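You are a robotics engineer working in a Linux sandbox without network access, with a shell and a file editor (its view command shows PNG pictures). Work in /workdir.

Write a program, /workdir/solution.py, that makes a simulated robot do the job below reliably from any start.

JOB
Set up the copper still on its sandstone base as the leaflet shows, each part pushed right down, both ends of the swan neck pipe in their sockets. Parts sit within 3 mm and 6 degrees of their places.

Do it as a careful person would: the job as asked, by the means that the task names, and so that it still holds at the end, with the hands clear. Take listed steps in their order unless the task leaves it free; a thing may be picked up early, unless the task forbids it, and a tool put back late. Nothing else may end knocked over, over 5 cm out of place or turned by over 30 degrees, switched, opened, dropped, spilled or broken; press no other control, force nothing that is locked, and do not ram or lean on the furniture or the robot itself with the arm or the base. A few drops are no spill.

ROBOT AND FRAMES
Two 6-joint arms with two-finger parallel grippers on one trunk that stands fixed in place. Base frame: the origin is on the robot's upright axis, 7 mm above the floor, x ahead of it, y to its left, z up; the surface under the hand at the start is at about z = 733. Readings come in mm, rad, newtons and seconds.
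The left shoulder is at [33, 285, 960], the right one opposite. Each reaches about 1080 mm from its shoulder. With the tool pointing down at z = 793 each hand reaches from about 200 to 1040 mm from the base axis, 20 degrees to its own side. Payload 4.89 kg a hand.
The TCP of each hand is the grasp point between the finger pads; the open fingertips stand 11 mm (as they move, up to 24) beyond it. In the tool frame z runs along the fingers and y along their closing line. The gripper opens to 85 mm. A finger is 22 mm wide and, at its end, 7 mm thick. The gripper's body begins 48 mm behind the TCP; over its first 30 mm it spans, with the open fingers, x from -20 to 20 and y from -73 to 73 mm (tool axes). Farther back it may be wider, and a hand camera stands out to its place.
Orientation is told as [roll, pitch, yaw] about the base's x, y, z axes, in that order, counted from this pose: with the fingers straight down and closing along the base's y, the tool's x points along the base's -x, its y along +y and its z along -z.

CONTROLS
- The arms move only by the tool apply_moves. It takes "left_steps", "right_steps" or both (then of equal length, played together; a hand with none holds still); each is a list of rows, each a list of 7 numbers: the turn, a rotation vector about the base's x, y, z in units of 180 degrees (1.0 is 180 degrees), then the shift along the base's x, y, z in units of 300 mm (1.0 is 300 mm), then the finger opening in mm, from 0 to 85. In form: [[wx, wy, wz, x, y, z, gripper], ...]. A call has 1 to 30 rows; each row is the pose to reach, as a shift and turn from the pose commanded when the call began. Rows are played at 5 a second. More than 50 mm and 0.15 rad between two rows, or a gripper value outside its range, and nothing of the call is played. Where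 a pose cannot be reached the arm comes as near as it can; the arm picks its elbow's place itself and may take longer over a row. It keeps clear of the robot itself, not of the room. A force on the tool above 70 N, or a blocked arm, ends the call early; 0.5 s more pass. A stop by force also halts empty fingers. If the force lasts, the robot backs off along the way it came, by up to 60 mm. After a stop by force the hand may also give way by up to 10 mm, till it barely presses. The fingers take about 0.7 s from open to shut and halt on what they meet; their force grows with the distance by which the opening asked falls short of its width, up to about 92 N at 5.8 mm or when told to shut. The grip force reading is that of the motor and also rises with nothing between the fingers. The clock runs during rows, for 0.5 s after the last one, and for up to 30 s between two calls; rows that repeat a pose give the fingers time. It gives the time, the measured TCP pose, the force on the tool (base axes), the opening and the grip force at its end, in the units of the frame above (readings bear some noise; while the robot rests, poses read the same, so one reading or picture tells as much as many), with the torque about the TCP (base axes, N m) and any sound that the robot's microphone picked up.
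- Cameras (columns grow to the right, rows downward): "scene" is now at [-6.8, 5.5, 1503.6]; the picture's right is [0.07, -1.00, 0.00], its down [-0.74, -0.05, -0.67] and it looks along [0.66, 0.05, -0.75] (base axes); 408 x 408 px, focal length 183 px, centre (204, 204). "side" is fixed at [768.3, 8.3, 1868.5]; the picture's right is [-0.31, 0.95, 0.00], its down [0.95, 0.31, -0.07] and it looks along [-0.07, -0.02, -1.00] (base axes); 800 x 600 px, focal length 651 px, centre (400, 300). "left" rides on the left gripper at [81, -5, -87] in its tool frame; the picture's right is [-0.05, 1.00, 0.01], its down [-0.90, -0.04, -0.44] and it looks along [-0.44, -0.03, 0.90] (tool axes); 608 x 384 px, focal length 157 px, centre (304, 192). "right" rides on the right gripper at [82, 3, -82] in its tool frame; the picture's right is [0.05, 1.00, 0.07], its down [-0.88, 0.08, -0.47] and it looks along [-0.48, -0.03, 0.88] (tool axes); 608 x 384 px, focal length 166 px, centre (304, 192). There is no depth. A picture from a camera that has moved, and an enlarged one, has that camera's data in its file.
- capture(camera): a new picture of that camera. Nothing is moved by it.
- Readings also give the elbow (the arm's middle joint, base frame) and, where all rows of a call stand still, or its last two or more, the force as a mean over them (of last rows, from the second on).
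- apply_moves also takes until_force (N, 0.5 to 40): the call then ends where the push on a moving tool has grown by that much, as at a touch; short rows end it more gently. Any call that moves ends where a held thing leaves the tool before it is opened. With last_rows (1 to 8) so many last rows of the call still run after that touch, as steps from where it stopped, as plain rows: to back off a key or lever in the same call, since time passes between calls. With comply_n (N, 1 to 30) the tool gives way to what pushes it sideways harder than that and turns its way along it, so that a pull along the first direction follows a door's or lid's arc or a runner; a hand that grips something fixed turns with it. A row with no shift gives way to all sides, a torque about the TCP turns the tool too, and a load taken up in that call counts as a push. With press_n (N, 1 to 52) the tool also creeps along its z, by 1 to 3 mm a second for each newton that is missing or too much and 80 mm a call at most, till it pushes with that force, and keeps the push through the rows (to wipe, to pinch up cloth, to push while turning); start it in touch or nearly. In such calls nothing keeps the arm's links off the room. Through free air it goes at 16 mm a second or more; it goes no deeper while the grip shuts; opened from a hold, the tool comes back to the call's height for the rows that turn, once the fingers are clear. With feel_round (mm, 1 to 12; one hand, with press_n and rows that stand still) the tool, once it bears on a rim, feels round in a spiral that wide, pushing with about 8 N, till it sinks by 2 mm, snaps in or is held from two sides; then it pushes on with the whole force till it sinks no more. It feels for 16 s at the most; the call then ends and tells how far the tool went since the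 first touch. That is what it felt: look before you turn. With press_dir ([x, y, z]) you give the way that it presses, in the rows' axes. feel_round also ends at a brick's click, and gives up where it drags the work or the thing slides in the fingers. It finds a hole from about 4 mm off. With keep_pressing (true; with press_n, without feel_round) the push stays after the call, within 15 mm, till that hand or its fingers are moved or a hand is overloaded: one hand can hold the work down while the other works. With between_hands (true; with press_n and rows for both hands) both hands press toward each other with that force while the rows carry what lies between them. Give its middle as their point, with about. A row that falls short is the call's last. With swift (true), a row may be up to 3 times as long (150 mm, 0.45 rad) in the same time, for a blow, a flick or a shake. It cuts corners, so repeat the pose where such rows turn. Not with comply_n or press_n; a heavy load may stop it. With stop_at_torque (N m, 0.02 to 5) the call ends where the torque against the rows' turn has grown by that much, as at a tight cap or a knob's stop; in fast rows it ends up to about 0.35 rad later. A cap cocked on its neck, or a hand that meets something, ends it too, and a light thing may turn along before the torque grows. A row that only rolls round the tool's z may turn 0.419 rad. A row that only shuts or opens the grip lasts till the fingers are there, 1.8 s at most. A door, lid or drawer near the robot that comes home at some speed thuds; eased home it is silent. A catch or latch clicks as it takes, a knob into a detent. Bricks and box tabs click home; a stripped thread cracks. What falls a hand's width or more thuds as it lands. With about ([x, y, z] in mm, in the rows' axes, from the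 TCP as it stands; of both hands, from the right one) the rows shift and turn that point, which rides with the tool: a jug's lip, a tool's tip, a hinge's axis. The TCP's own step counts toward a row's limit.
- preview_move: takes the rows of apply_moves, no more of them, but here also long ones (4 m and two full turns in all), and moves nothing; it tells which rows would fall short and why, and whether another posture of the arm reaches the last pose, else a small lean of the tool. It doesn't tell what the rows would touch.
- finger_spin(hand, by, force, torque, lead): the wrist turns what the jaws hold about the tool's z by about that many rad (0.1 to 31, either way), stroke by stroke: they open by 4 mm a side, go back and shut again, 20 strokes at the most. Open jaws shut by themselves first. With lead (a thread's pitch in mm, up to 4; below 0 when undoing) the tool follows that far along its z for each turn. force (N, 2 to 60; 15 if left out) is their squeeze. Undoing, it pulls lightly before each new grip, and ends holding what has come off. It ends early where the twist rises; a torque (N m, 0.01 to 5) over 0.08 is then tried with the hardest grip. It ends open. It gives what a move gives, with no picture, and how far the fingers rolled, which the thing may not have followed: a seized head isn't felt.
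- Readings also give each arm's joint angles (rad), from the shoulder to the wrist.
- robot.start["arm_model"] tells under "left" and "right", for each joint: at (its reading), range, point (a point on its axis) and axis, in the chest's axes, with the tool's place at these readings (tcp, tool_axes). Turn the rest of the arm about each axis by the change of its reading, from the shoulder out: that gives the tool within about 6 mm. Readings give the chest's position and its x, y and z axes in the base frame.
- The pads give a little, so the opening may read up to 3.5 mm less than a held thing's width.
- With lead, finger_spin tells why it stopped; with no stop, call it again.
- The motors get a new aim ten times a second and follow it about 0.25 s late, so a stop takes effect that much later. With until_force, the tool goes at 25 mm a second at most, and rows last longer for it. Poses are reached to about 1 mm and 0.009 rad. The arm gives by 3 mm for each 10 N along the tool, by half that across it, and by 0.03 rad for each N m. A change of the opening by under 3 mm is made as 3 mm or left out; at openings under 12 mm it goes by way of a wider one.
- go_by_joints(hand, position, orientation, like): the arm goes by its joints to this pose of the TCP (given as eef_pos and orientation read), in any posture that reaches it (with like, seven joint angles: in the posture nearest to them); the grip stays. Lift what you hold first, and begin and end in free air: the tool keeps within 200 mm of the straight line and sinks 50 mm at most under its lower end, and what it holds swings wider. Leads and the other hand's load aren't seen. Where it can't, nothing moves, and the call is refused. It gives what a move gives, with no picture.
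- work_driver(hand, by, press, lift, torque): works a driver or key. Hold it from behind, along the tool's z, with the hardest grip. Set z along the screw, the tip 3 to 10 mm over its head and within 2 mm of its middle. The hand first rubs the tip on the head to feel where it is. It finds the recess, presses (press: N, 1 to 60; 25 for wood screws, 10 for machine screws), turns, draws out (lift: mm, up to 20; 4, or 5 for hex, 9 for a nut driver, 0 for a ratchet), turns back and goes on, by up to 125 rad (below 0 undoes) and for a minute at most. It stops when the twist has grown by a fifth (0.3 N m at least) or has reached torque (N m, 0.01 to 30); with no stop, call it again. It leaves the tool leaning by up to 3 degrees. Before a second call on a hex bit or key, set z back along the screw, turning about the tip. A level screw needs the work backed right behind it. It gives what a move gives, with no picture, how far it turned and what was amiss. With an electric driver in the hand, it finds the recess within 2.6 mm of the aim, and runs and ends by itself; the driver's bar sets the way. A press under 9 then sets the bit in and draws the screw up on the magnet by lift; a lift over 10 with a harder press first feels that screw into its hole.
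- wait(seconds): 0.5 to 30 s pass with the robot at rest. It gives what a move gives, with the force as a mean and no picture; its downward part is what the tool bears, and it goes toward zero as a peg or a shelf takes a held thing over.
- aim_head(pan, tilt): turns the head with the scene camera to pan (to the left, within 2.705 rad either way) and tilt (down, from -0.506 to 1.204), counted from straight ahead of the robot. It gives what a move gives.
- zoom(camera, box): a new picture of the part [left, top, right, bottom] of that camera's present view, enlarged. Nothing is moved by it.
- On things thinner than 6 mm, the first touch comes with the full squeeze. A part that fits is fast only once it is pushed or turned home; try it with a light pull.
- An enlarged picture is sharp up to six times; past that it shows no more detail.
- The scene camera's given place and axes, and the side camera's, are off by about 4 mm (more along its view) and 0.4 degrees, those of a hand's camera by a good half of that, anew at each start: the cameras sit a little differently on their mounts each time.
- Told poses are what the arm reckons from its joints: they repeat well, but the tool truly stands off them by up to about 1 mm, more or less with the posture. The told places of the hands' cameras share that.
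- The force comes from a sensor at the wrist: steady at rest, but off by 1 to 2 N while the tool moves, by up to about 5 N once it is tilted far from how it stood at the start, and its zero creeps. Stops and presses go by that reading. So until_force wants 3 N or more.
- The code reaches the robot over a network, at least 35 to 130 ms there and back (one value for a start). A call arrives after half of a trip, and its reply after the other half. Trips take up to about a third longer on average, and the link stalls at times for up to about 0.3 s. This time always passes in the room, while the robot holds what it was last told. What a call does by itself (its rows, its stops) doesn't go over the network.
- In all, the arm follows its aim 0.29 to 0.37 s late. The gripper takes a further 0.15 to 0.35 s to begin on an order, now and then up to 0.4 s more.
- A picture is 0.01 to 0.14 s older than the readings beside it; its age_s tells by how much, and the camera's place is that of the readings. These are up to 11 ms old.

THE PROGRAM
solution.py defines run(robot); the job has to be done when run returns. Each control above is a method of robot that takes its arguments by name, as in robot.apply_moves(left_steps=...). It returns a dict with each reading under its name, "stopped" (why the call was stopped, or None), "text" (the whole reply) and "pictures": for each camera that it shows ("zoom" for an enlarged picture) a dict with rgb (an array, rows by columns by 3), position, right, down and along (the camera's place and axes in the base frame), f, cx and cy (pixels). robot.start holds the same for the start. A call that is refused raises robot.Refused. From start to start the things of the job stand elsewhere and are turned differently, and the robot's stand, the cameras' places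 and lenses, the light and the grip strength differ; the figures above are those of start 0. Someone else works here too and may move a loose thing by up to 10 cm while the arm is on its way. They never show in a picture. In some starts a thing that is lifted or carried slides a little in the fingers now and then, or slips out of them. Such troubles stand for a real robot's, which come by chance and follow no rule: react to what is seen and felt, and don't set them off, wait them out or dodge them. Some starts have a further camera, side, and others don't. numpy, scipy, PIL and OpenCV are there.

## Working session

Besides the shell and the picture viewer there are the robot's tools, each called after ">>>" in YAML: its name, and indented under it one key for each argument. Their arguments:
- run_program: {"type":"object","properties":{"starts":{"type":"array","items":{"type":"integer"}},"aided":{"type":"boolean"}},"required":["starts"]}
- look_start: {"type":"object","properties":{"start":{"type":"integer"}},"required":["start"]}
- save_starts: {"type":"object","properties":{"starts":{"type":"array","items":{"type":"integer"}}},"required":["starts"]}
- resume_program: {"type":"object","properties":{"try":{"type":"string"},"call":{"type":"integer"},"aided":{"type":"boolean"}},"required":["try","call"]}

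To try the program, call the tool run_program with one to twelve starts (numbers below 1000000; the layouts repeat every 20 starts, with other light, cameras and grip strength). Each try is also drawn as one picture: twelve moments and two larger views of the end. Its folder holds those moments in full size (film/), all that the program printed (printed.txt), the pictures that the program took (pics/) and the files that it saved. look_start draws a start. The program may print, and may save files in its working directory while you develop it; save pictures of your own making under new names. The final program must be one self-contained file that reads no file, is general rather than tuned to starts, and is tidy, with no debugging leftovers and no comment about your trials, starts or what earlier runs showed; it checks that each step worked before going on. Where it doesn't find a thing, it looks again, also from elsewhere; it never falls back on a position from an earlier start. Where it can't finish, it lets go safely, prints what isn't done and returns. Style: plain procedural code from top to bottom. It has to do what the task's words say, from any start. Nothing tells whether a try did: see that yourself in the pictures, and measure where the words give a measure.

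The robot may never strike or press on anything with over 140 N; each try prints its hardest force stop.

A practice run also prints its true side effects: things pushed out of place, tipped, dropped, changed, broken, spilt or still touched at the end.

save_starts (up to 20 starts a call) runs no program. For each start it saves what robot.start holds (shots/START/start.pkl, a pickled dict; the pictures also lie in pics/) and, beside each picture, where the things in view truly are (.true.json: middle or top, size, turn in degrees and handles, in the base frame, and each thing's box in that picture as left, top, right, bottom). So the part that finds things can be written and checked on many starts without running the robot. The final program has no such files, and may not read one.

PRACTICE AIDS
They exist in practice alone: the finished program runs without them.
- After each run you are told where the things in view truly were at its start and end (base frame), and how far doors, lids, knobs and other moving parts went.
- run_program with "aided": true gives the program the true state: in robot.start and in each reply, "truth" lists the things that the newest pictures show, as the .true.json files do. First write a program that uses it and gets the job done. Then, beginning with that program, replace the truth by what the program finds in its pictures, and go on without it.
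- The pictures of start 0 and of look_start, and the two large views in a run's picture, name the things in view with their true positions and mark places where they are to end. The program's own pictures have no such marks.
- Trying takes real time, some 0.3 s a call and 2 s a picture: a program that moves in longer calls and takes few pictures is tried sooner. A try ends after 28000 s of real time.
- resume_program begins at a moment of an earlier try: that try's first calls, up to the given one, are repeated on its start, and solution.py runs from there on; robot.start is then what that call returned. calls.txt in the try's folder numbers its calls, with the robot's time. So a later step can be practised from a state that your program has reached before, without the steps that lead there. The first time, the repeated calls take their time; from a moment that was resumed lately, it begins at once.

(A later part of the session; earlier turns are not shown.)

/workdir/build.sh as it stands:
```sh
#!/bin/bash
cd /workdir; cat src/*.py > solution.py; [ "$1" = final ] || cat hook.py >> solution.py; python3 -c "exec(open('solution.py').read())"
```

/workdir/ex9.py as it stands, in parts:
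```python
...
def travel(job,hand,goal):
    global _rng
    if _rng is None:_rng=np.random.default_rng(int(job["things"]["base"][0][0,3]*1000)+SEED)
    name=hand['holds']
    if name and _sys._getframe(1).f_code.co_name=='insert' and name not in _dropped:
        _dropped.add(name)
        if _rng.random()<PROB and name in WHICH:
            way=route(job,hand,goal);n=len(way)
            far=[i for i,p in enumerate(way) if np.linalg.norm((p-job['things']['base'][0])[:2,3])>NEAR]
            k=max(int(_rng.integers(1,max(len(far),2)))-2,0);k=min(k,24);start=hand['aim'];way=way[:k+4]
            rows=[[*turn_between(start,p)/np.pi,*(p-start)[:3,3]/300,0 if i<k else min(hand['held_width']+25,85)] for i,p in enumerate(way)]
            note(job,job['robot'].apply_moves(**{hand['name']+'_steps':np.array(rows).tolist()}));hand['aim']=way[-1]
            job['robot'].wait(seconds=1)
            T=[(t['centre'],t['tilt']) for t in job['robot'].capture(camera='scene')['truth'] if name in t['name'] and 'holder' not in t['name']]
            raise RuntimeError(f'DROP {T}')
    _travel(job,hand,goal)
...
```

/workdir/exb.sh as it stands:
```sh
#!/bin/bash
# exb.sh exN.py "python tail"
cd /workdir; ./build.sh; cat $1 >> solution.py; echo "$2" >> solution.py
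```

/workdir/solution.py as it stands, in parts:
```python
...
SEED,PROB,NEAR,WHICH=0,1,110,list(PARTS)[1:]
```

```bash
cd /workdir && cat src/f_room.py src/g_move.py
```

```text
# ---------------------------------------------------------------- reach and room

def finger_reach(opening):
    """How far the fingertips stand beyond the TCP."""
    return 24.5 - 13.5 * (max(opening, 0) / 85) ** 2.4


def shoulder_of(hand):
    return np.array([60.0, 420.0 * hand["side"], 960.0])


def posture(hand, tool):
    """At a tool pose: how far the arm is stretched, its wrist's roll, and balls (x, y, z, radius) along its links."""
    shoulder, flange = shoulder_of(hand), apply(tool, [0, 0, -242])
    x, y, _ = flange - shoulder
    heading = np.arctan2(y, x) + hand["side"] * np.arcsin(134 / max(np.hypot(x, y), 134))
    left = np.array([-np.sin(heading), np.cos(heading), 0.0])
    outward, link = hand["side"] * left, unit(np.cross(tool[:3, 2], left))
    wrist = flange - 100 * link + 127 * outward
    stretch, way = np.linalg.norm(wrist - shoulder), unit(wrist - shoulder)
    along = min((425 ** 2 - 392 ** 2 + stretch ** 2) / (2 * stretch), 425)
    elbow = shoulder + along * way + np.sqrt(425 ** 2 - along ** 2) * np.cross(way, left)
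    links = [(shoulder - 138 * outward, elbow - 138 * outward, 62, 7), (elbow, wrist, 50, 9),
             (wrist + 30 * outward, wrist - 127 * outward, 45, 5), (flange - 130 * link, flange, 43, 5)]
    balls = np.concatenate([np.linspace([*a, radius], [*b, radius], count) for a, b, radius, count in links])
    return stretch, np.arctan2(-link @ tool[:3, 1], -link @ tool[:3, 0]), balls


def strain(hand, tool):
    """Zero where the arm is at ease at a tool pose, growing toward its limits, and infinite past them."""
    stretch, roll, _ = posture(hand, tool)
    if not 190 < stretch < 808 or abs(roll) > 2.93:
        return np.inf
    return (max(stretch - 750, 280 - stretch, 0) / 45) ** 2 + (max(abs(roll) - 2.3, 0) / 0.6) ** 2


def robot_balls(hand, tool, opening):
    """Balls that fill the fingers, the gripper, its camera and the arm."""
    tip, pad, knuckle = finger_reach(opening), opening / 2, 19 + 0.42 * opening
    finger = np.array([(x, pad + 4, tip - z, 4.5) for x in (-7, 0, 7) for z in (4.5, 13, 22)]
                      + [(0, pad + 7, tip - 33, 11), (0, pad + 12, tip - 47, 16), (0, knuckle, -58, 20),
                         (0, knuckle, -80, 21), (0, 14, -70, 22)])
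    body = [(0, 0, -110, 45), (0, 0, -150, 45), (0, 0, -195, 45), (86, 0, -98, 33), (58, 0, -120, 28)]
    balls = np.r_[finger, finger * [1, -1, 1, 1], body]
    return np.r_[np.c_[apply(tool, balls[:, :3]), balls[:, 3]], posture(hand, tool)[2]]


def spots_of(job, name):
    pose, scale = job["things"][name]
    return apply(pose, SHAPES[name]["spots"] * scale)


def obstacles(job, without):
    return cKDTree(np.concatenate([np.zeros((1, 3))] + [spots_of(job, n) for n in job["things"] if n != without]))


def gaps(job, room, balls):
    """The room between each ball and the nearest obstacle or the table."""
    nearest = room.query(balls[:, :3], distance_upper_bound=140)[0]
    return np.minimum(nearest, balls[:, 2] - job["table"]) - balls[:, 3]


def crowding(job, room, hand, tool, opening):
    """Near zero where the arm can come straight down to a tool pose with room to spare, infinite where it can't."""
    balls = robot_balls(hand, tool, opening)
    free = np.min([gaps(job, room, balls + [0, 0, height, 0]) for height in (0, 25, 60)], axis=0)
    if (free < 0.15 * balls[:, 3]).any():
        return np.inf
    return (np.exp(-free / (3 + 0.3 * balls[:, 3])) * np.minimum(balls[:, 3] / 5, 4)).sum()


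def clear_height(job, room, hand, tool):
    """The lowest height of the TCP, from that of the tool pose up, at which the arm and its load are well clear."""
    balls = robot_balls(hand, tool, max(hand["width"], hand["opening"]))
    if hand["holds"]:
        load = apply(tool @ hand["load"], SHAPES[hand["holds"]]["spots"][::10] * job["scale"])
        balls = np.r_[balls, np.c_[load, np.full(len(load), 3)]]
    for lift in range(300, -1, -15):
        if gaps(job, room, balls + [0, 0, lift, 0]).min() < 26:
            return tool[2, 3] + lift + 15
    return tool[2, 3]


def line(start, goal, step=45, spin=0.0, timing=1.0):
    """Poses that lead straight from start to goal. Of the turn, spin is made about the upright; timing delays it."""
    rest = turn_between(start, make_pose([0, 0, 0], -spin) @ goal)
    fine = np.linspace(0, 1, 400)
    gone, turned = (fine, fine ** timing) if timing >= 1 else (fine ** (1 / timing), fine)
    rows = np.cumsum(np.maximum(np.diff(gone, prepend=0) * (distance(start, goal) + 1e-6) / step,
                                np.diff(turned, prepend=0) * (abs(spin) + np.linalg.norm(rest)) / 0.14))
    poses = []
    for mark in np.linspace(0, rows[-1], int(np.ceil(rows[-1])) + 1)[1:]:
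        share = np.interp(mark, rows, turned)
        pose = make_pose(start[:3, 3] + np.interp(mark, rows, gone) * (goal - start)[:3, 3], share * spin)
        pose[:3, :3] = pose[:3, :3] @ turn(share * rest) @ start[:3, :3]
        poses.append(pose)
    return poses


def route(job, hand, goal):
    """Poses that lead over all obstacles to goal, or as low over it as is clear, turning as the wrist allows."""
    start = hand["aim"]
    spin = wrap(yaw_of(goal) - yaw_of(start))
    spin += 2 * np.pi * round((posture(hand, goal)[1] - posture(hand, start)[1] - spin) / (2 * np.pi))
    upright = tool_pose((start + goal)[:3, 3] / 2, yaw_of(start) + spin / 2)
    ways = [line(start, goal, 45, spin, timing) for timing in (1, 4, 0.25)]
    ways.append(line(start, upright, 45, spin / 2) + line(upright, goal, 45, spin / 2))
    way = [start] + min(ways, key=lambda poses: max(790, *(posture(hand, pose)[0] for pose in poses)))
    room = obstacles(job, hand["holds"])
    heights = np.array([clear_height(job, room, hand, pose) for pose in way])
    end = at_height(goal, heights[-1])
    heights = np.max([heights, np.r_[heights[1:], 0], np.r_[0, heights[:-1]]], axis=0)
    heights = np.minimum(np.maximum.accumulate(heights), np.maximum.accumulate(heights[::-1])[::-1])
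    corners = [start] + [at_height(pose, height) for pose, height in zip(way, heights)] + [end]
    return [pose for a, b in zip(corners, corners[1:]) if not np.allclose(a, b) for pose in line(a, b, 49)] or [end]


# ---------------------------------------------------------------- moving

def note(job, reply):
    """Takes over the readings of a reply."""
    for name, hand in job["hands"].items():
        about = Rotation.from_euler("xyz", reply[name + "_orientation"]).as_rotvec()
        hand["tool"] = nudge(np.eye(4), reply[name + "_eef_pos"], about) @ tool_pose([0, 0, 0], 0)
        hand["width"], hand["force"] = reply[name + "_width"], reply[name + "_force"]


def play(job, hand, poses, **options):
    """Plays poses as rows, counted from the hand's aim (the pose last commanded). Tells why it stopped, if it did."""
    for first in range(0, len(poses), 22):
        start, batch = hand["aim"], poses[first:first + 22]
        rows = [[*turn_between(start, pose) / np.pi, *(pose - start)[:3, 3] / 300, hand["opening"]] for pose in batch]
        reply = job["robot"].apply_moves(**{hand["name"] + "_steps": np.array(rows).tolist()}, **options)
        note(job, reply)
        hand["aim"] = batch[-1]
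        if reply["stopped"]:
            return reply["stopped"]
    return None


def go(job, hand, poses):
    """Moves through free air and checks that the hand got there."""
    stopped = play(job, hand, poses)
    error = np.linalg.inv(hand["aim"]) @ hand["tool"]
    off = np.linalg.norm(error[:3, 3])
    share = 1.0 if stopped or off > 2 else 0.4
    hand["aim"] = nudge(hand["aim"], share * error[:3, 3], share * turn_between(np.eye(4), error))
    if stopped:
        raise RuntimeError(stopped)
    if off > 10 or np.linalg.norm(turn_between(np.eye(4), error)) > 0.1:
        hand["failed"].append(poses[-1])
        raise RuntimeError(f"the {hand['name']} hand fell short")


def travel(job, hand, goal):
    go(job, hand, route(job, hand, goal))


def ease(job, hand, goal, step=12):
    go(job, hand, line(hand["aim"], goal, step))


def come_down(job, hand, goal):
    """Goes to a pose in a tight place, from straight above."""
    way = route(job, hand, goal)
    go(job, hand, way + line(way[-1], goal, 22))


def lower(job, hand, height, force, step):
    """Goes straight down until the TCP is at height or meets that force. Tells whether it met it."""
    stopped = play(job, hand, line(hand["aim"], at_height(hand["aim"], height), step), until_force=force)
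    if stopped:
        hand["aim"] = at_height(hand["aim"], hand["tool"][2, 3])
    return bool(stopped)


def feel_in(job, hand):
    """Has a part that bears on a rim feel round for its way in."""
    play(job, hand, [hand["aim"]] * 2, press_n=10, press_dir=[0, 0, -1], feel_round=5)
    hand["aim"] = hand["tool"]


def set_fingers(job, hand, opening):
    hand["opening"] = opening
    play(job, hand, [hand["aim"]] * 3)


def park(job, hand):
    """Takes a hand out of the other's way and out of the head's view."""
    goal = tool_pose([440, 560 * hand["side"], 1120], 0)
    if distance(hand["aim"], goal) > 10:
        travel(job, hand, goal)


def make_way(job, hand):
    for other in job["hands"].values():
        if other is not hand:
            park(job, other)
```

```bash
cd /workdir && cat src/h_look.py
```

```text
# ---------------------------------------------------------------- looking

def finger_faces(opening):
    """What the gripper hides from a camera, in the tool frame."""
    tip, pad = finger_reach(opening), opening / 2
    finger = [(pad + 7, 11.5, 7.3, tip - 40, tip + 0.5), (pad + 18, 15, 15, -45, tip - 35),
              (pad + 22, 20, 22, -80, -36)]
    fingers = [box(0, side * y, *size) for y, *size in finger for side in (1, -1)]
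    return np.concatenate([box(0, 0, 20, 40, -80, -53), *fingers])


def enlarged(job, name, camera, points, margin):
    """An enlarged view of these points and margin mm around them."""
    size = np.array(camera["rgb"].shape[1::-1])
    around = points[::7, None] + margin * np.r_[camera["pose"][:3, :2].T, -camera["pose"][:3, :2].T]
    pixels = np.clip(project(camera, around), 0, size)
    low, high = pixels.min((0, 1)), pixels.max((0, 1))
    half = size / 2 * max(((high - low) / size).max(), 0.17)
    middle = np.clip((low + high) / 2, half, size - half)
    frame = np.r_[middle - half, middle + half].round().astype(int).tolist()
    return make_view(job["robot"].zoom(camera=name, box=frame)["pictures"]["zoom"])


def look(job, hand, points, margin):
    """A close view of these points by a hand's camera."""
    camera = dict(hand["lens"], pose=hand["tool"] @ hand["mount"])
    view = enlarged(job, hand["name"], camera, points, margin)
    return dict(view, pose=camera["pose"], tool=hand["tool"], cover=apply(hand["tool"], finger_faces(hand["width"])))


def align_head(job, view, name, span, freedom):
    """Corrects the pose of the head's camera, and of its view, to agree with the hands on where a thing is."""
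    pose, scale = job["things"][name]
    view["pose"] = job["head"]["pose"]
    score, seen, _ = search(covered(job, view, name), SHAPES[name], [pose], scale, span, span / 15, freedom)
    if score > LIKELY:
        view["pose"] = job["head"]["pose"] = pose @ np.linalg.inv(seen) @ view["pose"]


def head_close_up(job, hand, points):
    """A close view, by the head's camera, of these points near a hand."""
    balls = [lathe([(0, z - r), (r, z - r / 2), (r, z + r / 2), (0, z + r)], x, y, 8)
             for x, y, z, r in robot_balls(hand, hand["tool"], hand["width"]) if r > 25]
    view = enlarged(job, "scene", job["head"], points, 60)
    view["cover"] = np.concatenate([apply(hand["tool"], finger_faces(hand["width"])), *balls])
    for name in ("cooler", "dome"):
        if name in job["things"]:
            align_head(job, view, name, 8, SHIFTED)
    return dict(view, pose=job["head"]["pose"])


def paired(job, hand, view, pose):
    """A hand's view of the pipe, which shows it edge on, and the head's, each with the other as its partner."""
    other = covered(job, head_close_up(job, hand, apply(pose, SHAPES["pipe"]["spots"] * job["scale"])), "pipe")
    if bare_share(other, SHAPES["pipe"], pose, job["scale"]) < 0.2:
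        return [view]
    view, other = dict(view, play=0.05), dict(other, play=0.15)
    return [dict(view, partners=[other]), dict(other, partners=[view])]


def head_picture(job):
    """A sharp picture of the whole table, joined from six enlarged ones."""
    make_way(job, None)
    centre = job["head"]["centre"] + 0.5
    side = 2 * int(min(0.265 * job["head"]["f"], centre[0] / 3))
    left, top = int(centre[0] - 1.5 * side), int(centre[1] - side)
    tiles = [[job["robot"].zoom(camera="scene", box=[x, y, x + side, y + side])["pictures"]["zoom"]
              for x in range(left, left + 3 * side, side)] for y in (top, top + side)]
    return dict(tiles[0][0], rgb=np.vstack([np.hstack([tile["rgb"] for tile in row]) for row in tiles]))


def viewpoint(job, hand, target, height, spin=0.0, lean=0.0, aside=0.0):
    """A clear tool pose within reach from which the camera looks down on target, or None."""
    x, y, _ = target - shoulder_of(hand)
    room = obstacles(job, hand["holds"])
    for more in (0, 0.15, 0.3, 0.45, -0.2):
        upright = nudge(make_pose(target, np.arctan2(y, x)), about=[0, -lean - more, 0])
        tool = nudge(upright @ tool_pose([0, 0, height], spin), [-45, aside, 0])
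        tool[2, 3] = clear_height(job, room, hand, tool)
        if strain(hand, tool) < 1.5:
            return tool
    return None


def covered(job, view, *shown):
    """The view with all other known things counted among what hides those shown."""
    faces = [apply(pose, SHAPES[name]["faces"] * scale) for name, (pose, scale) in job["things"].items()
             if name not in (*shown, "leaflet") and in_picture(view, project(view, spots_of(job, name))).any()]
    return dict(view, cover=np.concatenate([view["cover"], *faces]))


def riders_of(job, name):
    """The things that go along when this one is moved."""
    return {"base": job["seated"], "holder": ["pipe"] if job["pipe in holder"] else []}.get(name, [])


def in_holder(job):
    """The pose of the pipe when it stands in its holder."""
    return raised(job["things"]["holder"][0], 14 * job["scale"])


def put(job, name, pose):
    """Notes where a thing now is, and with it those that ride on it."""
    things = job["things"]
    before, size = things.get(name, (pose, job["scale"]))
    things[name] = (pose, size)
    for rider in riders_of(job, name):
        put(job, rider, in_holder(job) if name == "holder" else pose @ np.linalg.inv(before) @ things[rider][0])


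def is_round(name):
    return name in PARTS and PARTS[name]["yaw"] is None


def middle_of(job, name):
    pose, scale = job["things"][name]
    return apply(pose, extent(SHAPES[name])[0] * scale)


def over_table(job, name, pose):
    """How high over the table the lowest point of a thing is at this pose."""
    return apply(pose, SHAPES[name]["faces"] * job["scale"])[..., 2].min() - job["table"]


def standing_poses(job, name, place):
    yaws = np.radians([0] if is_round(name) else range(0, 360, 6))
    return [make_pose([*place[:2], job["table"]], yaw) for yaw in yaws]


def lying_poses(job, name, place, tilt):
    """A part on the table at this tilt (degrees), in steps all the way round."""
    about = np.radians([tilt, 0, 0] if name == "pipe" else [0, tilt, 0])
    pose = nudge(nudge(np.eye(4), about=about), -extent(SHAPES[name])[0] * job["scale"])
    pose = raised(pose, -over_table(job, name, pose))
    return [make_pose([*place[:2], 0], yaw) @ pose for yaw in np.radians(range(0, 360, 15 if is_round(name) else 6))]


def settled(job, view, name, pose):
    """A fallen part's pose, moved along the line of sight onto the table or the base, if it is about that high."""
    ray = pose[:3, 3] - view["pose"][:3, 3]
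    x, y, _ = apply(np.linalg.inv(job["things"]["base"][0]) @ pose, extent(SHAPES[name])[0]) / job["scale"]
    high = over_table(job, name, pose) - (20 * job["scale"] if abs(x) < 135 and abs(y) < 75 else 0)
    if high < 0.04 * np.linalg.norm(ray):
        pose = make_pose(-high * ray / ray[2]) @ pose
    if is_round(name):
        pose = nudge(pose, about=[0, 0, np.arctan2(pose[2, 1], pose[2, 0])])
    return pose


def with_riders(job, view, name, found):
    """A finding judged anew, with the things that ride on the one found counted among what hides it there."""
    if found[1] is None or not riders_of(job, name):
        return found
    trial = dict(job, things=dict(job["things"]))
    put(trial, name, found[1])
    return track(covered(trial, view, name), SHAPES[name], found[1], job["scale"], STANDING, 2)


def refind(job, view, name, span):
    """Looks for a thing where it was and then within span of that. Notes its pose and tells whether it was found."""
    shape, scale, group = SHAPES[name], job["scale"], (name, *riders_of(job, name))
    bare, freedom = covered(job, view, *group), ANY_POSE if name in job["fallen"] else STANDING
    found, place = best_of([]), [700, 0]
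    if name in job["things"]:
        pose, place = job["things"][name][0], middle_of(job, name)
        found = track(covered(job, view, name), shape, pose, scale, freedom, 2)
        if found[0] < SURE:
            found = best_of([found, with_riders(job, view, name, search(bare, shape, [pose], scale, 24, 2, freedom))])
    if span and found[0] < SURE:
        poses = standing_poses(job, name, place)
        if name in job["fallen"]:
            poses += [pose for tilt in PARTS[name]["tilts"] for pose in lying_poses(job, name, place, tilt)]
        taken = [middle_of(job, other) for other in job["things"] if other not in group] + job["empty"]
        moved = with_riders(job, view, name, find(bare, shape, poses, scale, span, freedom, 8, taken))
        found = moved if moved[0] > max(found[0], LIKELY) else found
    if found[0] < (DIM if span else LIKELY):
        return False
    put(job, name, settled(job, view, name, found[1]) if name in job["fallen"] else found[1])
    return True


def find_leaflet(job, picture):
    """Finds the leaflet by its rim, with the print painted over."""
    paper = (likeness(make_view(picture)["hsv"], "paper") > 0.5).astype(np.uint8)
    rgb = picture["rgb"].copy()
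    for contour in cv2.findContours(paper, cv2.RETR_EXTERNAL, cv2.CHAIN_APPROX_SIMPLE)[0]:
        cv2.fillConvexPoly(rgb, cv2.convexHull(contour), (255, 250, 235))
    view, poses = make_view(dict(picture, rgb=rgb)), standing_poses(job, "leaflet", [700, 0])[10:21]
    score, pose, scale = best_of(find(view, SHAPES["leaflet"], poses, size, 750, ANY_SIZE, 3) for size in SIZES)
    if score > 0.4:
        job["things"]["leaflet"] = (pose, scale)


def views_from_above(job):
    """Yields views of the table, piece by piece, from the hands' cameras."""
    for hand in job["hands"].values():
        make_way(job, hand)
        for x, y in ((480, 340), (480, 90), (820, 90), (820, 340)):
            target = np.array([x, y * hand["side"], job["table"]])
            tool = viewpoint(job, hand, target, 400)
            if tool is not None and not hand["holds"]:
                travel(job, hand, tool)
                yield look(job, hand, target[None], 280)


def find_base(job, view):
    poses = standing_poses(job, "base", [700, 0])
    score, pose, scale = best_of(find(view, SHAPES["base"], poses, size, 750, ANY_SIZE, 3) for size in SIZES)
    if score > LIKELY:
        job["things"]["base"], job["scale"] = (pose, scale), scale
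    return score > LIKELY


def adjust(job, hand, views, height_known):
    """Adjusts the base's pose and size and the camera's mount until the views agree. Gives the poorest match."""
    (pose, scale), shape, mount = job["things"]["base"], SHAPES["base"], hand["mount"]
    height, size = (0.1, 0.0005) if height_known else (20, 0.1)
    stiffness = 1 / np.r_[20, 20, height, 1e-6, 1e-6, 0.3, size, [2] * 3, [0.003] * 3, [0.2] * 3 * len(views)] ** 2
    gone = np.zeros(len(stiffness))
    for reach in np.geomspace(8, 0.5, 14):
        matrix, pull = np.diag(stiffness), -stiffness * gone
        for number, view in enumerate(views):
            own = slice(13 + 3 * number, 16 + 3 * number)
            view["pose"] = make_pose(gone[own]) @ view["tool"] @ mount
            points, gradient, offsets, weights = edge_equations(view, shape, pose, scale, reach, 400)
            rows = np.zeros((len(points), len(gone)))
            rows[:, :7] = motion_rows(pose, points, gradient)
            rows[:, 7:13] = -motion_rows(view["pose"], points, gradient)[:, :6]
            rows[:, own] = -gradient
            matrix += rows.T @ (rows * weights[:, None])
            pull += rows.T @ (weights * offsets)
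        step = np.linalg.solve(matrix, pull)
        gone += step
        pose, scale = nudge(pose, step[:3], step[3:6]), scale * (1 + step[6])
        mount = nudge(mount, step[7:10], step[10:13])
    return min(match(view, shape, pose, scale) for view in views), pose, scale, mount


def calibrate(job, hand, height_known):
    """Looks at the base from four sides to learn its size, the table's height and how the camera sits on the hand."""
    make_way(job, hand)
    for _ in range(3):
        views = []
        for stance in ((1.4, 0, 60), (0, 0.55, -90), (0, 0.55, 90), (-1.4, 0, -60)):
            tool = viewpoint(job, hand, apply(job["things"]["base"][0], [0, 0, 20]), 165, *stance)
            if tool is not None:
                travel(job, hand, tool)
                views.append(look(job, hand, spots_of(job, "base"), 25))
                if not refind(job, views[-1], "base", 0):
                    refind(job, look(job, hand, spots_of(job, "base"), 130), "base", 150)
        if len(views) >= 3:
            score, pose, scale, mount = adjust(job, hand, views, height_known)
            if score > LIKELY:
                job["things"]["base"], job["scale"], job["table"], hand["mount"] = (pose, scale), scale, pose[2, 3], mount
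                return
    raise RuntimeError(f"the {hand['name']} camera's views of the base don't agree")


def survey(job, view, names):
    """Finds the named things anywhere on the table: in this view, and those that it doesn't show from above."""
    missing = [name for name in names if not refind(job, view, name, 750)]
    for view in views_from_above(job) if missing else []:
        missing = [name for name in missing if not refind(job, view, name, 750)]
        if not missing:
            break
    return missing


def head_view(job, picture):
    view = make_view(picture)
    align_head(job, view, "base", 30, HEAD_ASKEW)
    return view


def find_lost(job, name):
    """Looks all over the table for a thing, and for the pipe first in its holder."""
    view = head_view(job, head_picture(job))
    found = best_of([])
    if name == "pipe":
        found = search(covered(job, view), SHAPES[name], [in_holder(job)], job["scale"], 6, 1, IN_SEAT)
    if found[0] > LIKELY:
        put(job, name, found[1])
    elif survey(job, view, [name]):
        job["empty"].clear()
        raise RuntimeError(f"the {name} is nowhere to be seen")


def learn_scene(job):
    """Finds the base, calibrates both hands on it, and finds the rest."""
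    picture = head_picture(job)
    find_leaflet(job, picture)
    if not find_base(job, make_view(picture)) and not any(find_base(job, view) for view in views_from_above(job)):
        raise RuntimeError("the base is nowhere to be seen")
    for number, hand in enumerate(job["hands"].values()):
        calibrate(job, hand, number > 0)
    picture = head_picture(job)
    find_leaflet(job, picture)
    names = ["holder", "pot", "cooler", "dome", "column", "burner", "stove", "bracket", "flask"]
    survey(job, head_view(job, picture), names)
```

```bash
cd /workdir && python3 - <<'E'
s=open('ex9.py').read()
l='''    if _rng is None:_rng=np.random.default_rng(int(job["things"]["base"][0][0,3]*1000)+SEED)\n'''
s=s.replace(l,'')
s=s.replace("        _dropped.add(name)\n","        _dropped.add(name)\n    "+l)
open('ex9.py','w').write(s)
E
./exb.sh ex9.py "SEED,PROB,NEAR,WHICH=0,1,110,list(PARTS)[1:]"; head -12 ex9.py
```

```text
_travel=travel;_rng=None;_dropped=set()
def travel(job,hand,goal):
    global _rng
    name=hand['holds']
    if name and _sys._getframe(1).f_code.co_name=='insert' and name not in _dropped:
        _dropped.add(name)
        if _rng is None:_rng=np.random.default_rng(int(job["things"]["base"][0][0,3]*1000)+SEED)
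        if _rng.random()<PROB and name in WHICH:
            way=route(job,hand,goal);n=len(way)
            far=[i for i,p in enumerate(way) if np.linalg.norm((p-job['things']['base'][0])[:2,3])>NEAR]
            k=max(int(_rng.integers(1,max(len(far),2)))-2,0);k=min(k,24);start=hand['aim'];way=way[:k+4]
```

>>> run_program:
  starts: [171]
  aided: true

```text
start 171: the program ran to its end; ended at 966 s after 597 calls; force stops 0; side effects: still cooler on the floor; picture: runs/027_start171/film.png
truly, at the start (base frame, mm): sandstone still base middle [643.0, 31.0, 806.0], turned -79.0 degrees; brass spirit burner middle [469.0, 102.0, 764.0], turned -57.0 degrees; iron stove drum middle [684.0, -239.0, 773.0], turned 34.0 degrees; copper still pot middle [645.0, 400.0, 782.0], turned 88.0 degrees; brass herb column middle [786.0, -116.0, 764.0], turned 23.0 degrees; copper onion dome middle [765.0, 165.0, 774.0], turned 74.0 degrees; blue scent flask middle [393.0, -234.0, 775.0], turned 78.0 degrees; iron ring bracket middle [467.0, -49.0, 756.0], turned 161.0 degrees; copper cooler drum middle [599.0, 257.0, 789.0], turned 60.0 degrees; copper swan neck pipe middle [817.0, -268.0, 809.0], turned -88.0 degrees; leaflet middle [962.0, 147.0, 874.0], turned -88.0 degrees; pipe holder middle [817.0, -268.0, 784.0], turned -88.0 degrees
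truly, at the end (base frame, mm): sandstone still base middle [643.0, 31.0, 806.0], turned -79.0 degrees; brass spirit burner middle [628.0, 103.0, 786.0], turned -50.0 degrees; iron stove drum middle [629.0, 103.0, 794.0], turned 60.0 degrees; copper still pot middle [630.0, 103.0, 855.0], turned 34.0 degrees; brass herb column middle [630.0, 103.0, 906.0], turned 18.0 degrees; copper onion dome middle [629.0, 103.0, 948.0], turned 62.0 degrees; blue scent flask middle [657.0, -46.0, 796.0], turned 32.0 degrees; iron ring bracket middle [674.0, -44.0, 848.0], turned -79.0 degrees; copper cooler drum middle [135.0, 304.0, 31.0], turned -54.0 degrees; copper swan neck pipe middle [817.0, -268.0, 809.0], turned -88.0 degrees
93.4 stove Trouble: DROP [([698.0, -241.0, 773.0], 0)].
156.3 pot Trouble: DROP [([665.0, 217.0, 788.0], 15)].
171.1 pot Trouble: the pot is not between the fingers.
212.0 column Trouble: DROP [([771.0, -114.0, 764.0], 0)].
278.4 dome Trouble: DROP [([777.0, 57.0, 774.0], 0)].
341.7 flask Trouble: DROP [([472.0, -224.0, 766.0], 90)].
426.4 bracket Trouble: DROP [([470.0, -47.0, 756.0], 0)].
488.7 cooler Trouble: DROP [([794.0, 723.0, 466.0], 77)].
540.2 cooler Trouble: the cooler is nowhere to be seen.
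584.6 cooler Trouble: the cooler is nowhere to be seen.
627.1 cooler Trouble: the cooler is nowhere to be seen.
672.0 cooler Trouble: the cooler is nowhere to be seen.
715.5 cooler Trouble: the cooler is nowhere to be seen.
758.9 cooler Trouble: the cooler is nowhere to be seen.
800.3 cooler Trouble: the cooler is nowhere to be seen.
838.9 cooler Trouble: the cooler is nowhere to be seen.
878.2 cooler Trouble: the cooler is nowhere to be seen.
918.3 cooler Trouble: the cooler is nowhere to be seen.
960.6 cooler Trouble: the cooler is nowhere to be seen.
960.6 cooler Stopped: the cooler won't go in.
965.7 cooler Not done: cooler, pipe
ENDS burn 1.0/0 stov 0.2/0 pot 1.2/0 colu 1.1/0 dome 0.2/0 flas 1.0/0 brac 0.4/1 cool 1055.3/90 pipe 375.8/0
cpu 234
```

```bash
cd /workdir && grep -n -A12 "GRIP cooler" runs/027_start171/trace.txt | head -50; awk '$0 ~ /48[0-9]\./' runs/027_start171/calls.txt | cut -c1-400 | head -12
```

```text
393:474.5 GRIP cooler left [593.6 239.4 808.5] yaw 34 lean 0
394-    89 refind T cooler 0.06 [ 0.3  0.1 -0. ] 1.000
395-    89 refind cooler 0.90 [ 5.9 18.5 -0. ] 1.000
396:478.1 GRIP cooler left [599.4 257.9 808.5] yaw 34 lean 0
397-    lower 8 False z 808.8 dev [ 0.  -0.1  0.3] [0.5, 0.4, 0.3]
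398-    90 take T cooler 0.95 [ 0.1 -0.1 -0. ] 1.002
399-    90 take cooler 0.93 [-0. -0.  0.] 1.002
400-    ease dev [-0.4 -0.1 -0.6]
401-!! 488.7 Trouble: DROP [([794.0, 723.0, 466.0], 77)].
402-493.0 EXTRA {'heard': 'thud, thud, thud'}
403-    91 refind T base 0.95 [ 1.  -0.4  0. ] 0.999
404-    bare 1.0
405-    92 check_seated T dome 1.00 [-0.3  0.9  0.8] 1.000
406-    92 check_seated dome 1.00 [-0.6 -0.1  0.8] 1.000
407-    SEATED dome True [ 0.1 -0.4] tilt 0.1
408-    93 refind T base 0.92 [-0.9 -0.1 -0. ] 0.999
317 480.0 s apply_moves
318 483.3 s apply_moves
319 483.4 s zoom
320 485.3 s apply_moves
321 486.6 s apply_moves
322 488.7 s apply_moves
```

View /workdir/runs/027_start171/film.png

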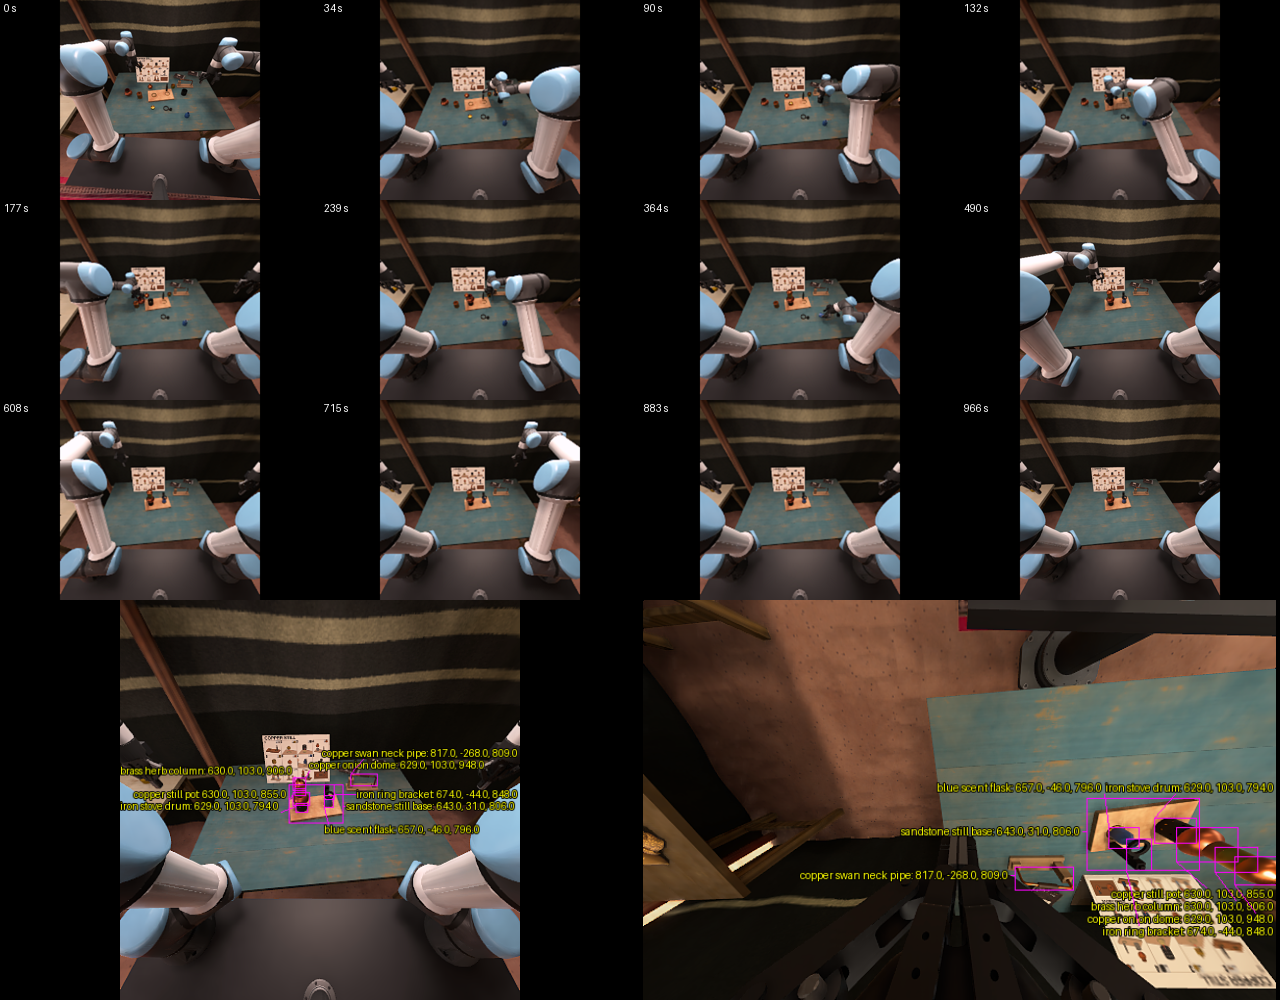

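>>> run_program:
  starts: [172,173,174,175]
  aided: true

```text
start 172: the program ran to its end; ended at 114 s after 75 calls; force stops 0; side effects: none; picture: runs/028_start172/film.png
truly, at the start (base frame, mm): sandstone still base middle [793.0, -54.0, 800.0], turned -70.0 degrees; brass spirit burner middle [641.0, 162.0, 763.0], turned 129.0 degrees; iron stove drum middle [987.0, -106.0, 771.0], turned -11.0 degrees; copper still pot middle [792.0, 359.0, 779.0], turned -146.0 degrees; brass herb column middle [608.0, -240.0, 763.0], turned -43.0 degrees; copper onion dome middle [876.0, 311.0, 772.0], turned 74.0 degrees; blue scent flask middle [823.0, 198.0, 773.0], turned 124.0 degrees; iron ring bracket middle [769.0, -256.0, 756.0], turned -71.0 degrees; copper cooler drum middle [711.0, -332.0, 785.0], turned -116.0 degrees; copper swan neck pipe middle [922.0, -321.0, 803.0], turned -115.0 degrees; pipe holder middle [922.0, -321.0, 781.0], turned -115.0 degrees
truly, at the end (base frame, mm): sandstone still base middle [793.0, -54.0, 800.0], turned -70.0 degrees; brass spirit burner middle [770.0, 7.0, 782.0], turned 117.0 degrees; iron stove drum middle [998.0, -115.0, 771.0], turned -9.0 degrees; copper still pot middle [792.0, 359.0, 779.0], turned -146.0 degrees; brass herb column middle [608.0, -240.0, 763.0], turned -43.0 degrees; copper onion dome middle [876.0, 311.0, 772.0], turned 74.0 degrees; blue scent flask middle [823.0, 198.0, 773.0], turned 124.0 degrees; iron ring bracket middle [769.0, -256.0, 756.0], turned -71.0 degrees; copper cooler drum middle [711.0, -332.0, 785.0], turned -116.0 degrees; copper swan neck pipe middle [922.0, -321.0, 803.0], turned -115.0 degrees
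98.4 stove Trouble: DROP [([998.0, -115.0, 771.0], 0)].
109.0 stove Trouble: no hand can take the stove where it is to go.
109.0 stove Trouble: no hand can take the stove where it is to go.
109.0 stove Trouble: no hand can take the stove where it is to go.
109.0 stove Trouble: no hand can take the stove where it is to go.
109.0 stove Trouble: no hand can take the stove where it is to go.
109.0 stove Trouble: no hand can take the stove where it is to go.
109.0 stove Trouble: no hand can take the stove where it is to go.
109.0 stove Trouble: no hand can take the stove where it is to go.
109.0 stove Trouble: no hand can take the stove where it is to go.
109.0 stove Trouble: no hand can take the stove where it is to go.
109.0 stove Trouble: no hand can take the stove where it is to go.
109.0 stove Stopped: the stove won't go in.
109.0 stove Not done: stove, pot, column, dome, flask, bracket, cooler, pipe
ENDS burn 0.9/0 stov 259.8/0 pot 358.1/0 colu 321.7/0 dome 356.7/0 flas 318.1/0 brac 175.3/0 cool 250.6/0 pipe 324.5/0
cpu 20

start 173: the program ran to its end; ended at 743 s after 465 calls; force stops 0; side effects: still neck was dropped, not set down; picture: runs/028_start173/film.png
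truly, at the start (base frame, mm): sandstone still base middle [605.0, -14.0, 801.0], turned -175.0 degrees; brass spirit burner middle [699.0, 273.0, 761.0], turned 71.0 degrees; iron stove drum middle [843.0, 75.0, 769.0], turned 71.0 degrees; copper still pot middle [621.0, 458.0, 778.0], turned 11.0 degrees; brass herb column middle [731.0, -243.0, 761.0], turned -156.0 degrees; copper onion dome middle [641.0, -358.0, 770.0], turned -45.0 degrees; blue scent flask middle [654.0, -198.0, 771.0], turned 113.0 degrees; iron ring bracket middle [482.0, -172.0, 752.0], turned -103.0 degrees; copper cooler drum middle [789.0, 235.0, 785.0], turned 0.0 degrees; copper swan neck pipe middle [849.0, -157.0, 804.0], turned -100.0 degrees
truly, at the end (base frame, mm): sandstone still base middle [605.0, -14.0, 801.0], turned -175.0 degrees; brass spirit burner middle [676.0, -8.0, 781.0], turned 48.0 degrees; iron stove drum middle [677.0, -9.0, 789.0], turned 58.0 degrees; copper still pot middle [676.0, -8.0, 849.0], turned -26.0 degrees; brass herb column middle [677.0, -9.0, 898.0], turned 13.0 degrees; copper onion dome middle [677.0, -9.0, 939.0], turned 22.0 degrees; blue scent flask middle [529.0, -22.0, 791.0], turned -54.0 degrees; iron ring bracket middle [530.0, -37.0, 842.0], turned -175.0 degrees; copper cooler drum middle [529.0, -21.0, 871.0], turned 68.0 degrees; copper swan neck pipe middle [839.0, -73.0, 754.0], turned -123.0 degrees
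88.1 stove Trouble: DROP [([838.0, 86.0, 769.0], 0)].
141.2 pot Trouble: DROP [([638.0, 289.0, 778.0], 0)].
200.9 column Trouble: DROP [([781.0, -264.0, 765.0], 90)].
307.3 dome Trouble: DROP [([488.0, 246.0, 764.0], 124)].
394.5 flask Trouble: DROP [([616.0, -157.0, 771.0], 0)].
449.7 bracket Trouble: DROP [([516.0, -133.0, 752.0], 0)].
515.8 cooler Trouble: DROP [([669.0, 163.0, 767.0], 90)].
633.8 pipe Trouble: DROP [([839.0, -73.0, 754.0], 100)].
697.1 pipe Trouble: the pipe is not where it was.
735.5 pipe Trouble: no hand can take the pipe where it is to go.
742.6 pipe Trouble: no hand can take the pipe where it is to go.
742.6 pipe Trouble: no hand can take the pipe where it is to go.
742.6 pipe Trouble: no hand can take the pipe where it is to go.
742.6 pipe Trouble: no hand can take the pipe where it is to go.
742.6 pipe Trouble: no hand can take the pipe where it is to go.
742.6 pipe Trouble: no hand can take the pipe where it is to go.
742.6 pipe Trouble: no hand can take the pipe where it is to go.
742.6 pipe Trouble: no hand can take the pipe where it is to go.
742.6 pipe Trouble: no hand can take the pipe where it is to go.
742.6 pipe Stopped: the pipe won't go in.
742.6 pipe Not done: pipe
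ENDS burn 0.7/0 stov 1.0/0 pot 0.6/0 colu 0.9/0 dome 0.9/0 flas 1.5/0 brac 0.4/2 cool 0.4/2 pipe 313.9/100
cpu 130

start 174: the program ran to its end; ended at 446 s after 267 calls; force stops 0; side effects: none; picture: runs/028_start174/film.png
truly, at the start (base frame, mm): sandstone still base middle [745.0, 204.0, 793.0], turned -159.0 degrees; brass spirit burner middle [664.0, -275.0, 757.0], turned 82.0 degrees; iron stove drum middle [772.0, 62.0, 764.0], turned 80.0 degrees; copper still pot middle [857.0, 418.0, 773.0], turned 28.0 degrees; brass herb column middle [556.0, 364.0, 757.0], turned -62.0 degrees; copper onion dome middle [910.0, -77.0, 765.0], turned -158.0 degrees; blue scent flask middle [686.0, 544.0, 766.0], turned 28.0 degrees; iron ring bracket middle [577.0, -14.0, 749.0], turned -29.0 degrees; copper cooler drum middle [966.0, -19.0, 779.0], turned 123.0 degrees; copper swan neck pipe middle [767.0, -122.0, 796.0], turned -60.0 degrees
truly, at the end (base frame, mm): sandstone still base middle [746.0, 203.0, 793.0], turned -160.0 degrees; brass spirit burner middle [807.0, 225.0, 776.0], turned 114.0 degrees; iron stove drum middle [808.0, 225.0, 783.0], turned 100.0 degrees; copper still pot middle [650.0, 396.0, 773.0], turned 25.0 degrees; brass herb column middle [613.0, 442.0, 761.0], turned -129.0 degrees; copper onion dome middle [910.0, -77.0, 765.0], turned -158.0 degrees; blue scent flask middle [686.0, 544.0, 766.0], turned 28.0 degrees; iron ring bracket middle [577.0, -14.0, 749.0], turned -29.0 degrees; copper cooler drum middle [966.0, -19.0, 779.0], turned 123.0 degrees; copper swan neck pipe middle [767.0, -122.0, 796.0], turned -60.0 degrees
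95.0 stove Trouble: DROP [([777.0, 76.0, 764.0], 0)].
152.2 pot Trouble: DROP [([851.0, 409.0, 773.0], 0)].
202.0 column Trouble: DROP [([596.0, 394.0, 761.0], 90)].
283.3 column Trouble: the column stops 7 mm short of its seat.
314.1 column Trouble: the column stops 7 mm short of its seat.
350.5 column Trouble: the column stops 9 mm short of its seat.
388.8 column Trouble: the column doesn't sit right.
395.1 column Trouble: the column is not between the fingers.
402.4 column Trouble: the column is not between the fingers.
414.9 column Trouble: the column is not between the fingers.
427.5 column Trouble: the pot doesn't show in its seat.
441.3 pot Trouble: no hand can take the pot where it is to go.
445.9 pot Trouble: no hand can take the pot where it is to go.
445.9 pot Trouble: no hand can take the pot where it is to go.
445.9 pot Trouble: no hand can take the pot where it is to go.
445.9 pot Trouble: no hand can take the pot where it is to go.
445.9 pot Trouble: no hand can take the pot where it is to go.
445.9 pot Trouble: no hand can take the pot where it is to go.
445.9 pot Trouble: no hand can take the pot where it is to go.
445.9 pot Trouble: no hand can take the pot where it is to go.
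445.9 pot Trouble: no hand can take the pot where it is to go.
445.9 pot Stopped: the pot won't go in.
445.9 pot Not done: pot, column, dome, flask, bracket, cooler, pipe
ENDS burn 0.9/0 stov 1.0/0 pot 240.6/0 colu 314.9/90 dome 354.9/0 flas 366.0/0 brac 224.7/0 cool 355.6/0 pipe 352.0/0
cpu 44

start 175: the program ran to its end; ended at 880 s after 539 calls; force stops 0; side effects: none; picture: runs/028_start175/film.png
truly, at the start (base frame, mm): sandstone still base middle [563.0, -12.0, 810.0], turned -118.0 degrees; brass spirit burner middle [590.0, -374.0, 768.0], turned 49.0 degrees; iron stove drum middle [865.0, -210.0, 777.0], turned -96.0 degrees; copper still pot middle [689.0, 412.0, 786.0], turned 179.0 degrees; brass herb column middle [612.0, -268.0, 768.0], turned -65.0 degrees; copper onion dome middle [758.0, -19.0, 778.0], turned -114.0 degrees; blue scent flask middle [776.0, 199.0, 779.0], turned -138.0 degrees; iron ring bracket middle [415.0, -209.0, 760.0], turned 71.0 degrees; copper cooler drum middle [518.0, 255.0, 793.0], turned 164.0 degrees; copper swan neck pipe middle [745.0, -187.0, 813.0], turned -104.0 degrees; pipe holder middle [745.0, -187.0, 788.0], turned -104.0 degrees; leaflet middle [999.0, 225.0, 887.0], turned -91.0 degrees
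truly, at the end (base frame, mm): sandstone still base middle [563.0, -12.0, 810.0], turned -118.0 degrees; brass spirit burner middle [597.0, 53.0, 790.0], turned 74.0 degrees; iron stove drum middle [596.0, 54.0, 798.0], turned -122.0 degrees; copper still pot middle [596.0, 55.0, 859.0], turned 149.0 degrees; brass herb column middle [595.0, 54.0, 910.0], turned -40.0 degrees; copper onion dome middle [594.0, 54.0, 952.0], turned 117.0 degrees; blue scent flask middle [526.0, -82.0, 800.0], turned -93.0 degrees; iron ring bracket middle [541.0, -90.0, 852.0], turned -118.0 degrees; copper cooler drum middle [526.0, -83.0, 882.0], turned 103.0 degrees; copper swan neck pipe middle [559.0, -14.0, 966.0], turned -118.0 degrees
97.1 stove Trouble: DROP [([670.0, -68.0, 777.0], 0)].
153.3 pot Trouble: stopped in row 3 (left hand): the held thing left the tool; the co
176.6 pot Trouble: DROP [([660.0, 248.0, 786.0], 0)].
230.0 column Trouble: DROP [([616.0, -272.0, 768.0], 0)].
286.0 dome Trouble: DROP [([800.0, -40.0, 781.0], 61)].
384.4 flask Trouble: DROP [([726.0, 115.0, 779.0], 0)].
441.6 bracket Trouble: DROP [([471.0, -169.0, 760.0], 0)].
509.6 cooler Trouble: DROP [([443.0, 172.0, 775.0], 90)].
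560.8 cooler Trouble: the cooler is nowhere to be seen.
604.7 cooler Trouble: the cooler is nowhere to be seen.
636.7 cooler Trouble: the right hand fell short.
708.5 pipe Trouble: DROP [([665.0, -106.0, 754.0], 87)].
748.8 pipe Trouble: stopped in row 6 (right hand): the held thing left the tool; the c
784.5 pipe Trouble: the pipe is not where it was.
879.6 pipe The still is set up.
ENDS burn 0.0/0 stov 1.5/0 pot 2.4/0 colu 2.3/0 dome 3.2/0 flas 0.6/0 brac 0.7/2 cool 0.8/2 pipe 2.6/2
cpu 163
```

```bash
cd /workdir && awk '/!! 202.0/,/!! 314/' runs/028_start174/trace.txt | cut -c1-170 | head -90
```

```text
!! 202.0 Trouble: DROP [([596.0, 394.0, 761.0], 90)].
    40 refind T base 0.98 [0.1 0.2 0. ] 1.000
    bare 1.0
    41 check_seated T pot 0.96 [ 0.7 -0.4  0. ] 1.000
    41 check_seated pot 0.96 [ 0.8 -0.4  0. ] 1.000
    SEATED pot True [-0.1  0.7] tilt 0.4
    42 align_head base 0.98 [-0.4 -0.3  0.1] 1.000
    42 FIND column 0.98 [609.9 404.6 765.3] 86
212.0 GRIP column left [586.3 386.8 773.7] yaw 37 lean -29
    43 refind T column 0.87 [-1.4 -0.7  2.3] 1.000
    43 refind T flask 0.87 [ 0.2 -0.4 -0. ] 0.998
216.9 GRIP column left [587.4 387.  773.8] yaw 38 lean -29
    lower 8 False z 774.2 dev [ 0.1 -0.1  0.4] [-0.1, 0.5, 2.2]
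    44 take T column 0.48 [1.1 0.6 0.3] 1.000
    44 take column 0.50 [ 0.  0. -0.] 1.000
    ease dev [ 0.1  0.3 -0.3]
    45 check_load T column 0.55 [ 0.2 -0.1  0.3] 1.000
    45 check_load column 0.75 [ 3.5 -9.6  0.1] 1.000
    45 check_load column 0.75 [ 1.  -0.  -0.2] 1.000
    load change [-3.5 -1.1 16.1] [0.9 6.5 1.4] w 44.7
    lower 5 True z 773.7 dev [ 0.3 -0.8  0. ] [0.7, -1.2, -1.0]
239.7 GRIP column left [600.4 389.3 759.4] yaw 75 lean 0
    46 refind T column 0.33 [2.1 0.3 0.9] 1.000
    46 refind column 0.87 [-0.1 16.8 -2.6] 1.000
    46 refind T flask 0.98 [-0.6 -0.1  0. ] 0.996
243.1 GRIP column left [598.7 398.5 774.4] yaw 83 lean 1
    lower 8 False z 774.4 dev [ 0.4 -0.   0. ] [-0.2, -0.1, 0.4]
    47 take T column 0.39 [ 1.6 -3.6 -1.8] 1.000
    47 take column 0.45 [-0.  -1.6  1.1] 1.000
    ease dev [-0.   0.2  0. ]
    48 check_load T column 0.62 [-0.1  0.4 -0. ] 1.000
    48 check_load column 0.64 [ -7.7 -16.8  20. ] 1.000
    48 check_load column 0.65 [ 0.3 -0.1 -0.1] 1.000
    load change [-0.3  0.3  0. ] [-0.  -0.9  0. ] w 45.6
    48 refind T base 1.00 [-0.9 -0.1  0. ] 1.001
    bare 1.0
    48 check_seated T pot 1.00 [-0.1  0.7 -0. ] 1.000
    48 check_seated pot 1.00 [ 0.7  0.3 -0. ] 1.000
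    SEATED pot True [-0.3  0.1] tilt 0.3
    49 check_load T column 0.45 [-0.2 -0.2  0.3] 1.000
    49 check_load column 0.45 [ -6.  -12.8 -17.8] 1.000
    49 check_load column 0.48 [ 0.9  1.5 -0.4] 1.000
    load change [ 0.2  0.1 -0.3] [-0.  -0.2  0. ] w 45.6
    ease dev [ 0.   0.4 -0.5]
    lower 4 True z 908.1 dev [0.  0.1 0. ] [-0.1, 0.0, 0.6]
    lower 6 True z 908.0 dev [-0.1  0.1  0. ] [-0.1, -0.1, 0.9]
    lower 9 True z 908.0 dev [-0.1  0.1  0. ] [-0.2, -0.2, 1.3]
281.6 EXTRA {'the left tool went since the first touch': [-6.1, 1.8, 0.0]}
    FEEL [-5.9  1.5 -0.2]
    HIGH column 7.2 281.6
    ease dev [-0.8  0.1 -4.4]
!! 283.3 Trouble: the column stops 7 mm short of its seat.
    50 check_load T column 0.62 [ 0.1  0.3 -0.3] 1.000
    50 check_load column 0.62 [ -6.  -13.8  18.2] 1.000
    50 check_load column 0.61 [-0.  0. -0.] 1.000
    load change [-0.3  0.1  0.3] [-0.  -0.1  0. ] w 45.6
    50 refind T base 0.99 [ 0.7 -0.9 -0. ] 1.002
    bare 1.0
    50 check_seated T pot 1.00 [-0.   0.4 -0. ] 1.000
    50 check_seated pot 1.00 [ 0.7  0.7 -0. ] 1.000
    SEATED pot True [-0.5 -0.3] tilt 0.2
    51 check_load T column 0.44 [-0.1 -0.3  0.3] 1.000
    51 check_load column 0.46 [ -5.6 -12.7 -17.5] 1.000
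    51 check_load column 0.46 [ 1.   1.5 -0.3] 1.000
    load change [ 0.4 -0.  -0.3] [-0.   0.3  0. ] w 45.6
    ease dev [-0.1  0.1 -0.1]
    lower 4 True z 908.0 dev [0.2 0.  0. ] [0.1, 0.1, 1.2]
    lower 6 True z 907.9 dev [ 0.3 -0.2  0. ] [0.0, 0.0, 0.4]
    lower 9 True z 907.9 dev [ 0.3 -0.1  0. ] [-0.3, 0.0, 1.2]
312.3 EXTRA {'the left tool went since the first touch': [-0.4, 5.9, 0.1]}
    FEEL [-0.3  5.7  0. ]
    HIGH column 7.3 312.3
    ease dev [ 0.5  0.1 -2.6]
!! 314.1 Trouble: the column stops 7 mm short of its seat.
```

```bash
cd /workdir && cat q.py; tail -22 runs/028_start172/trace.txt | head -3; awk '/!! 98.4/,/!! 109/' runs/028_start172/trace.txt | cut -c1-170
```

```text
from lg import *
S=pickle.load(open('runs/025_start171/states.pkl','rb'));t,name,job=S[-1]
pose=job['things'][name][0];print(pose);room=obstacles(job,name)
for hand in job['hands'].values():
    places=places_aside(job,hand,name)
    for extra,grip,width in top_grips(job,name):
        for spin in(0,np.pi):
            tool=nudge(pose,about=[0,0,spin])@grip;lean=np.pi-tilt_of(tool)
            if lean<1.2:print(hand['name'],round(lean,2),tool[:3,2].round(1),posture(hand,tool)[0].round(),posture(hand,tool)[1].round(1),round(crowding(job,room,hand,tool,width+20),1),best_place(job,room,hand,name,np.linalg.inv(grip),width,places))
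!! 109.0 Trouble: no hand can take the stove where it is to go.
!! 109.0 Trouble: no hand can take the stove where it is to go.
!! 109.0 Trouble: no hand can take the stove where it is to go.
!! 98.4 Trouble: DROP [([998.0, -115.0, 771.0], 0)].
    18 refind T base 0.96 [-1.   1.3 -0. ] 1.002
    bare 1.0
    19 check_seated T burner 0.95 [ 0.4 -0.8  0.4] 1.000
    19 check_seated burner 0.95 [ 0.3 -0.6  0.4] 1.000
    SEATED burner True [0.6 0.1] tilt 0.1
    20 align_head base 0.97 [ 0.4 -0.2 -0.5] 1.000
    20 FIND stove 0.76 [ 980.1 -138.3  791.4] 89
!! 109.0 Trouble: no hand can take the stove where it is to go.
```

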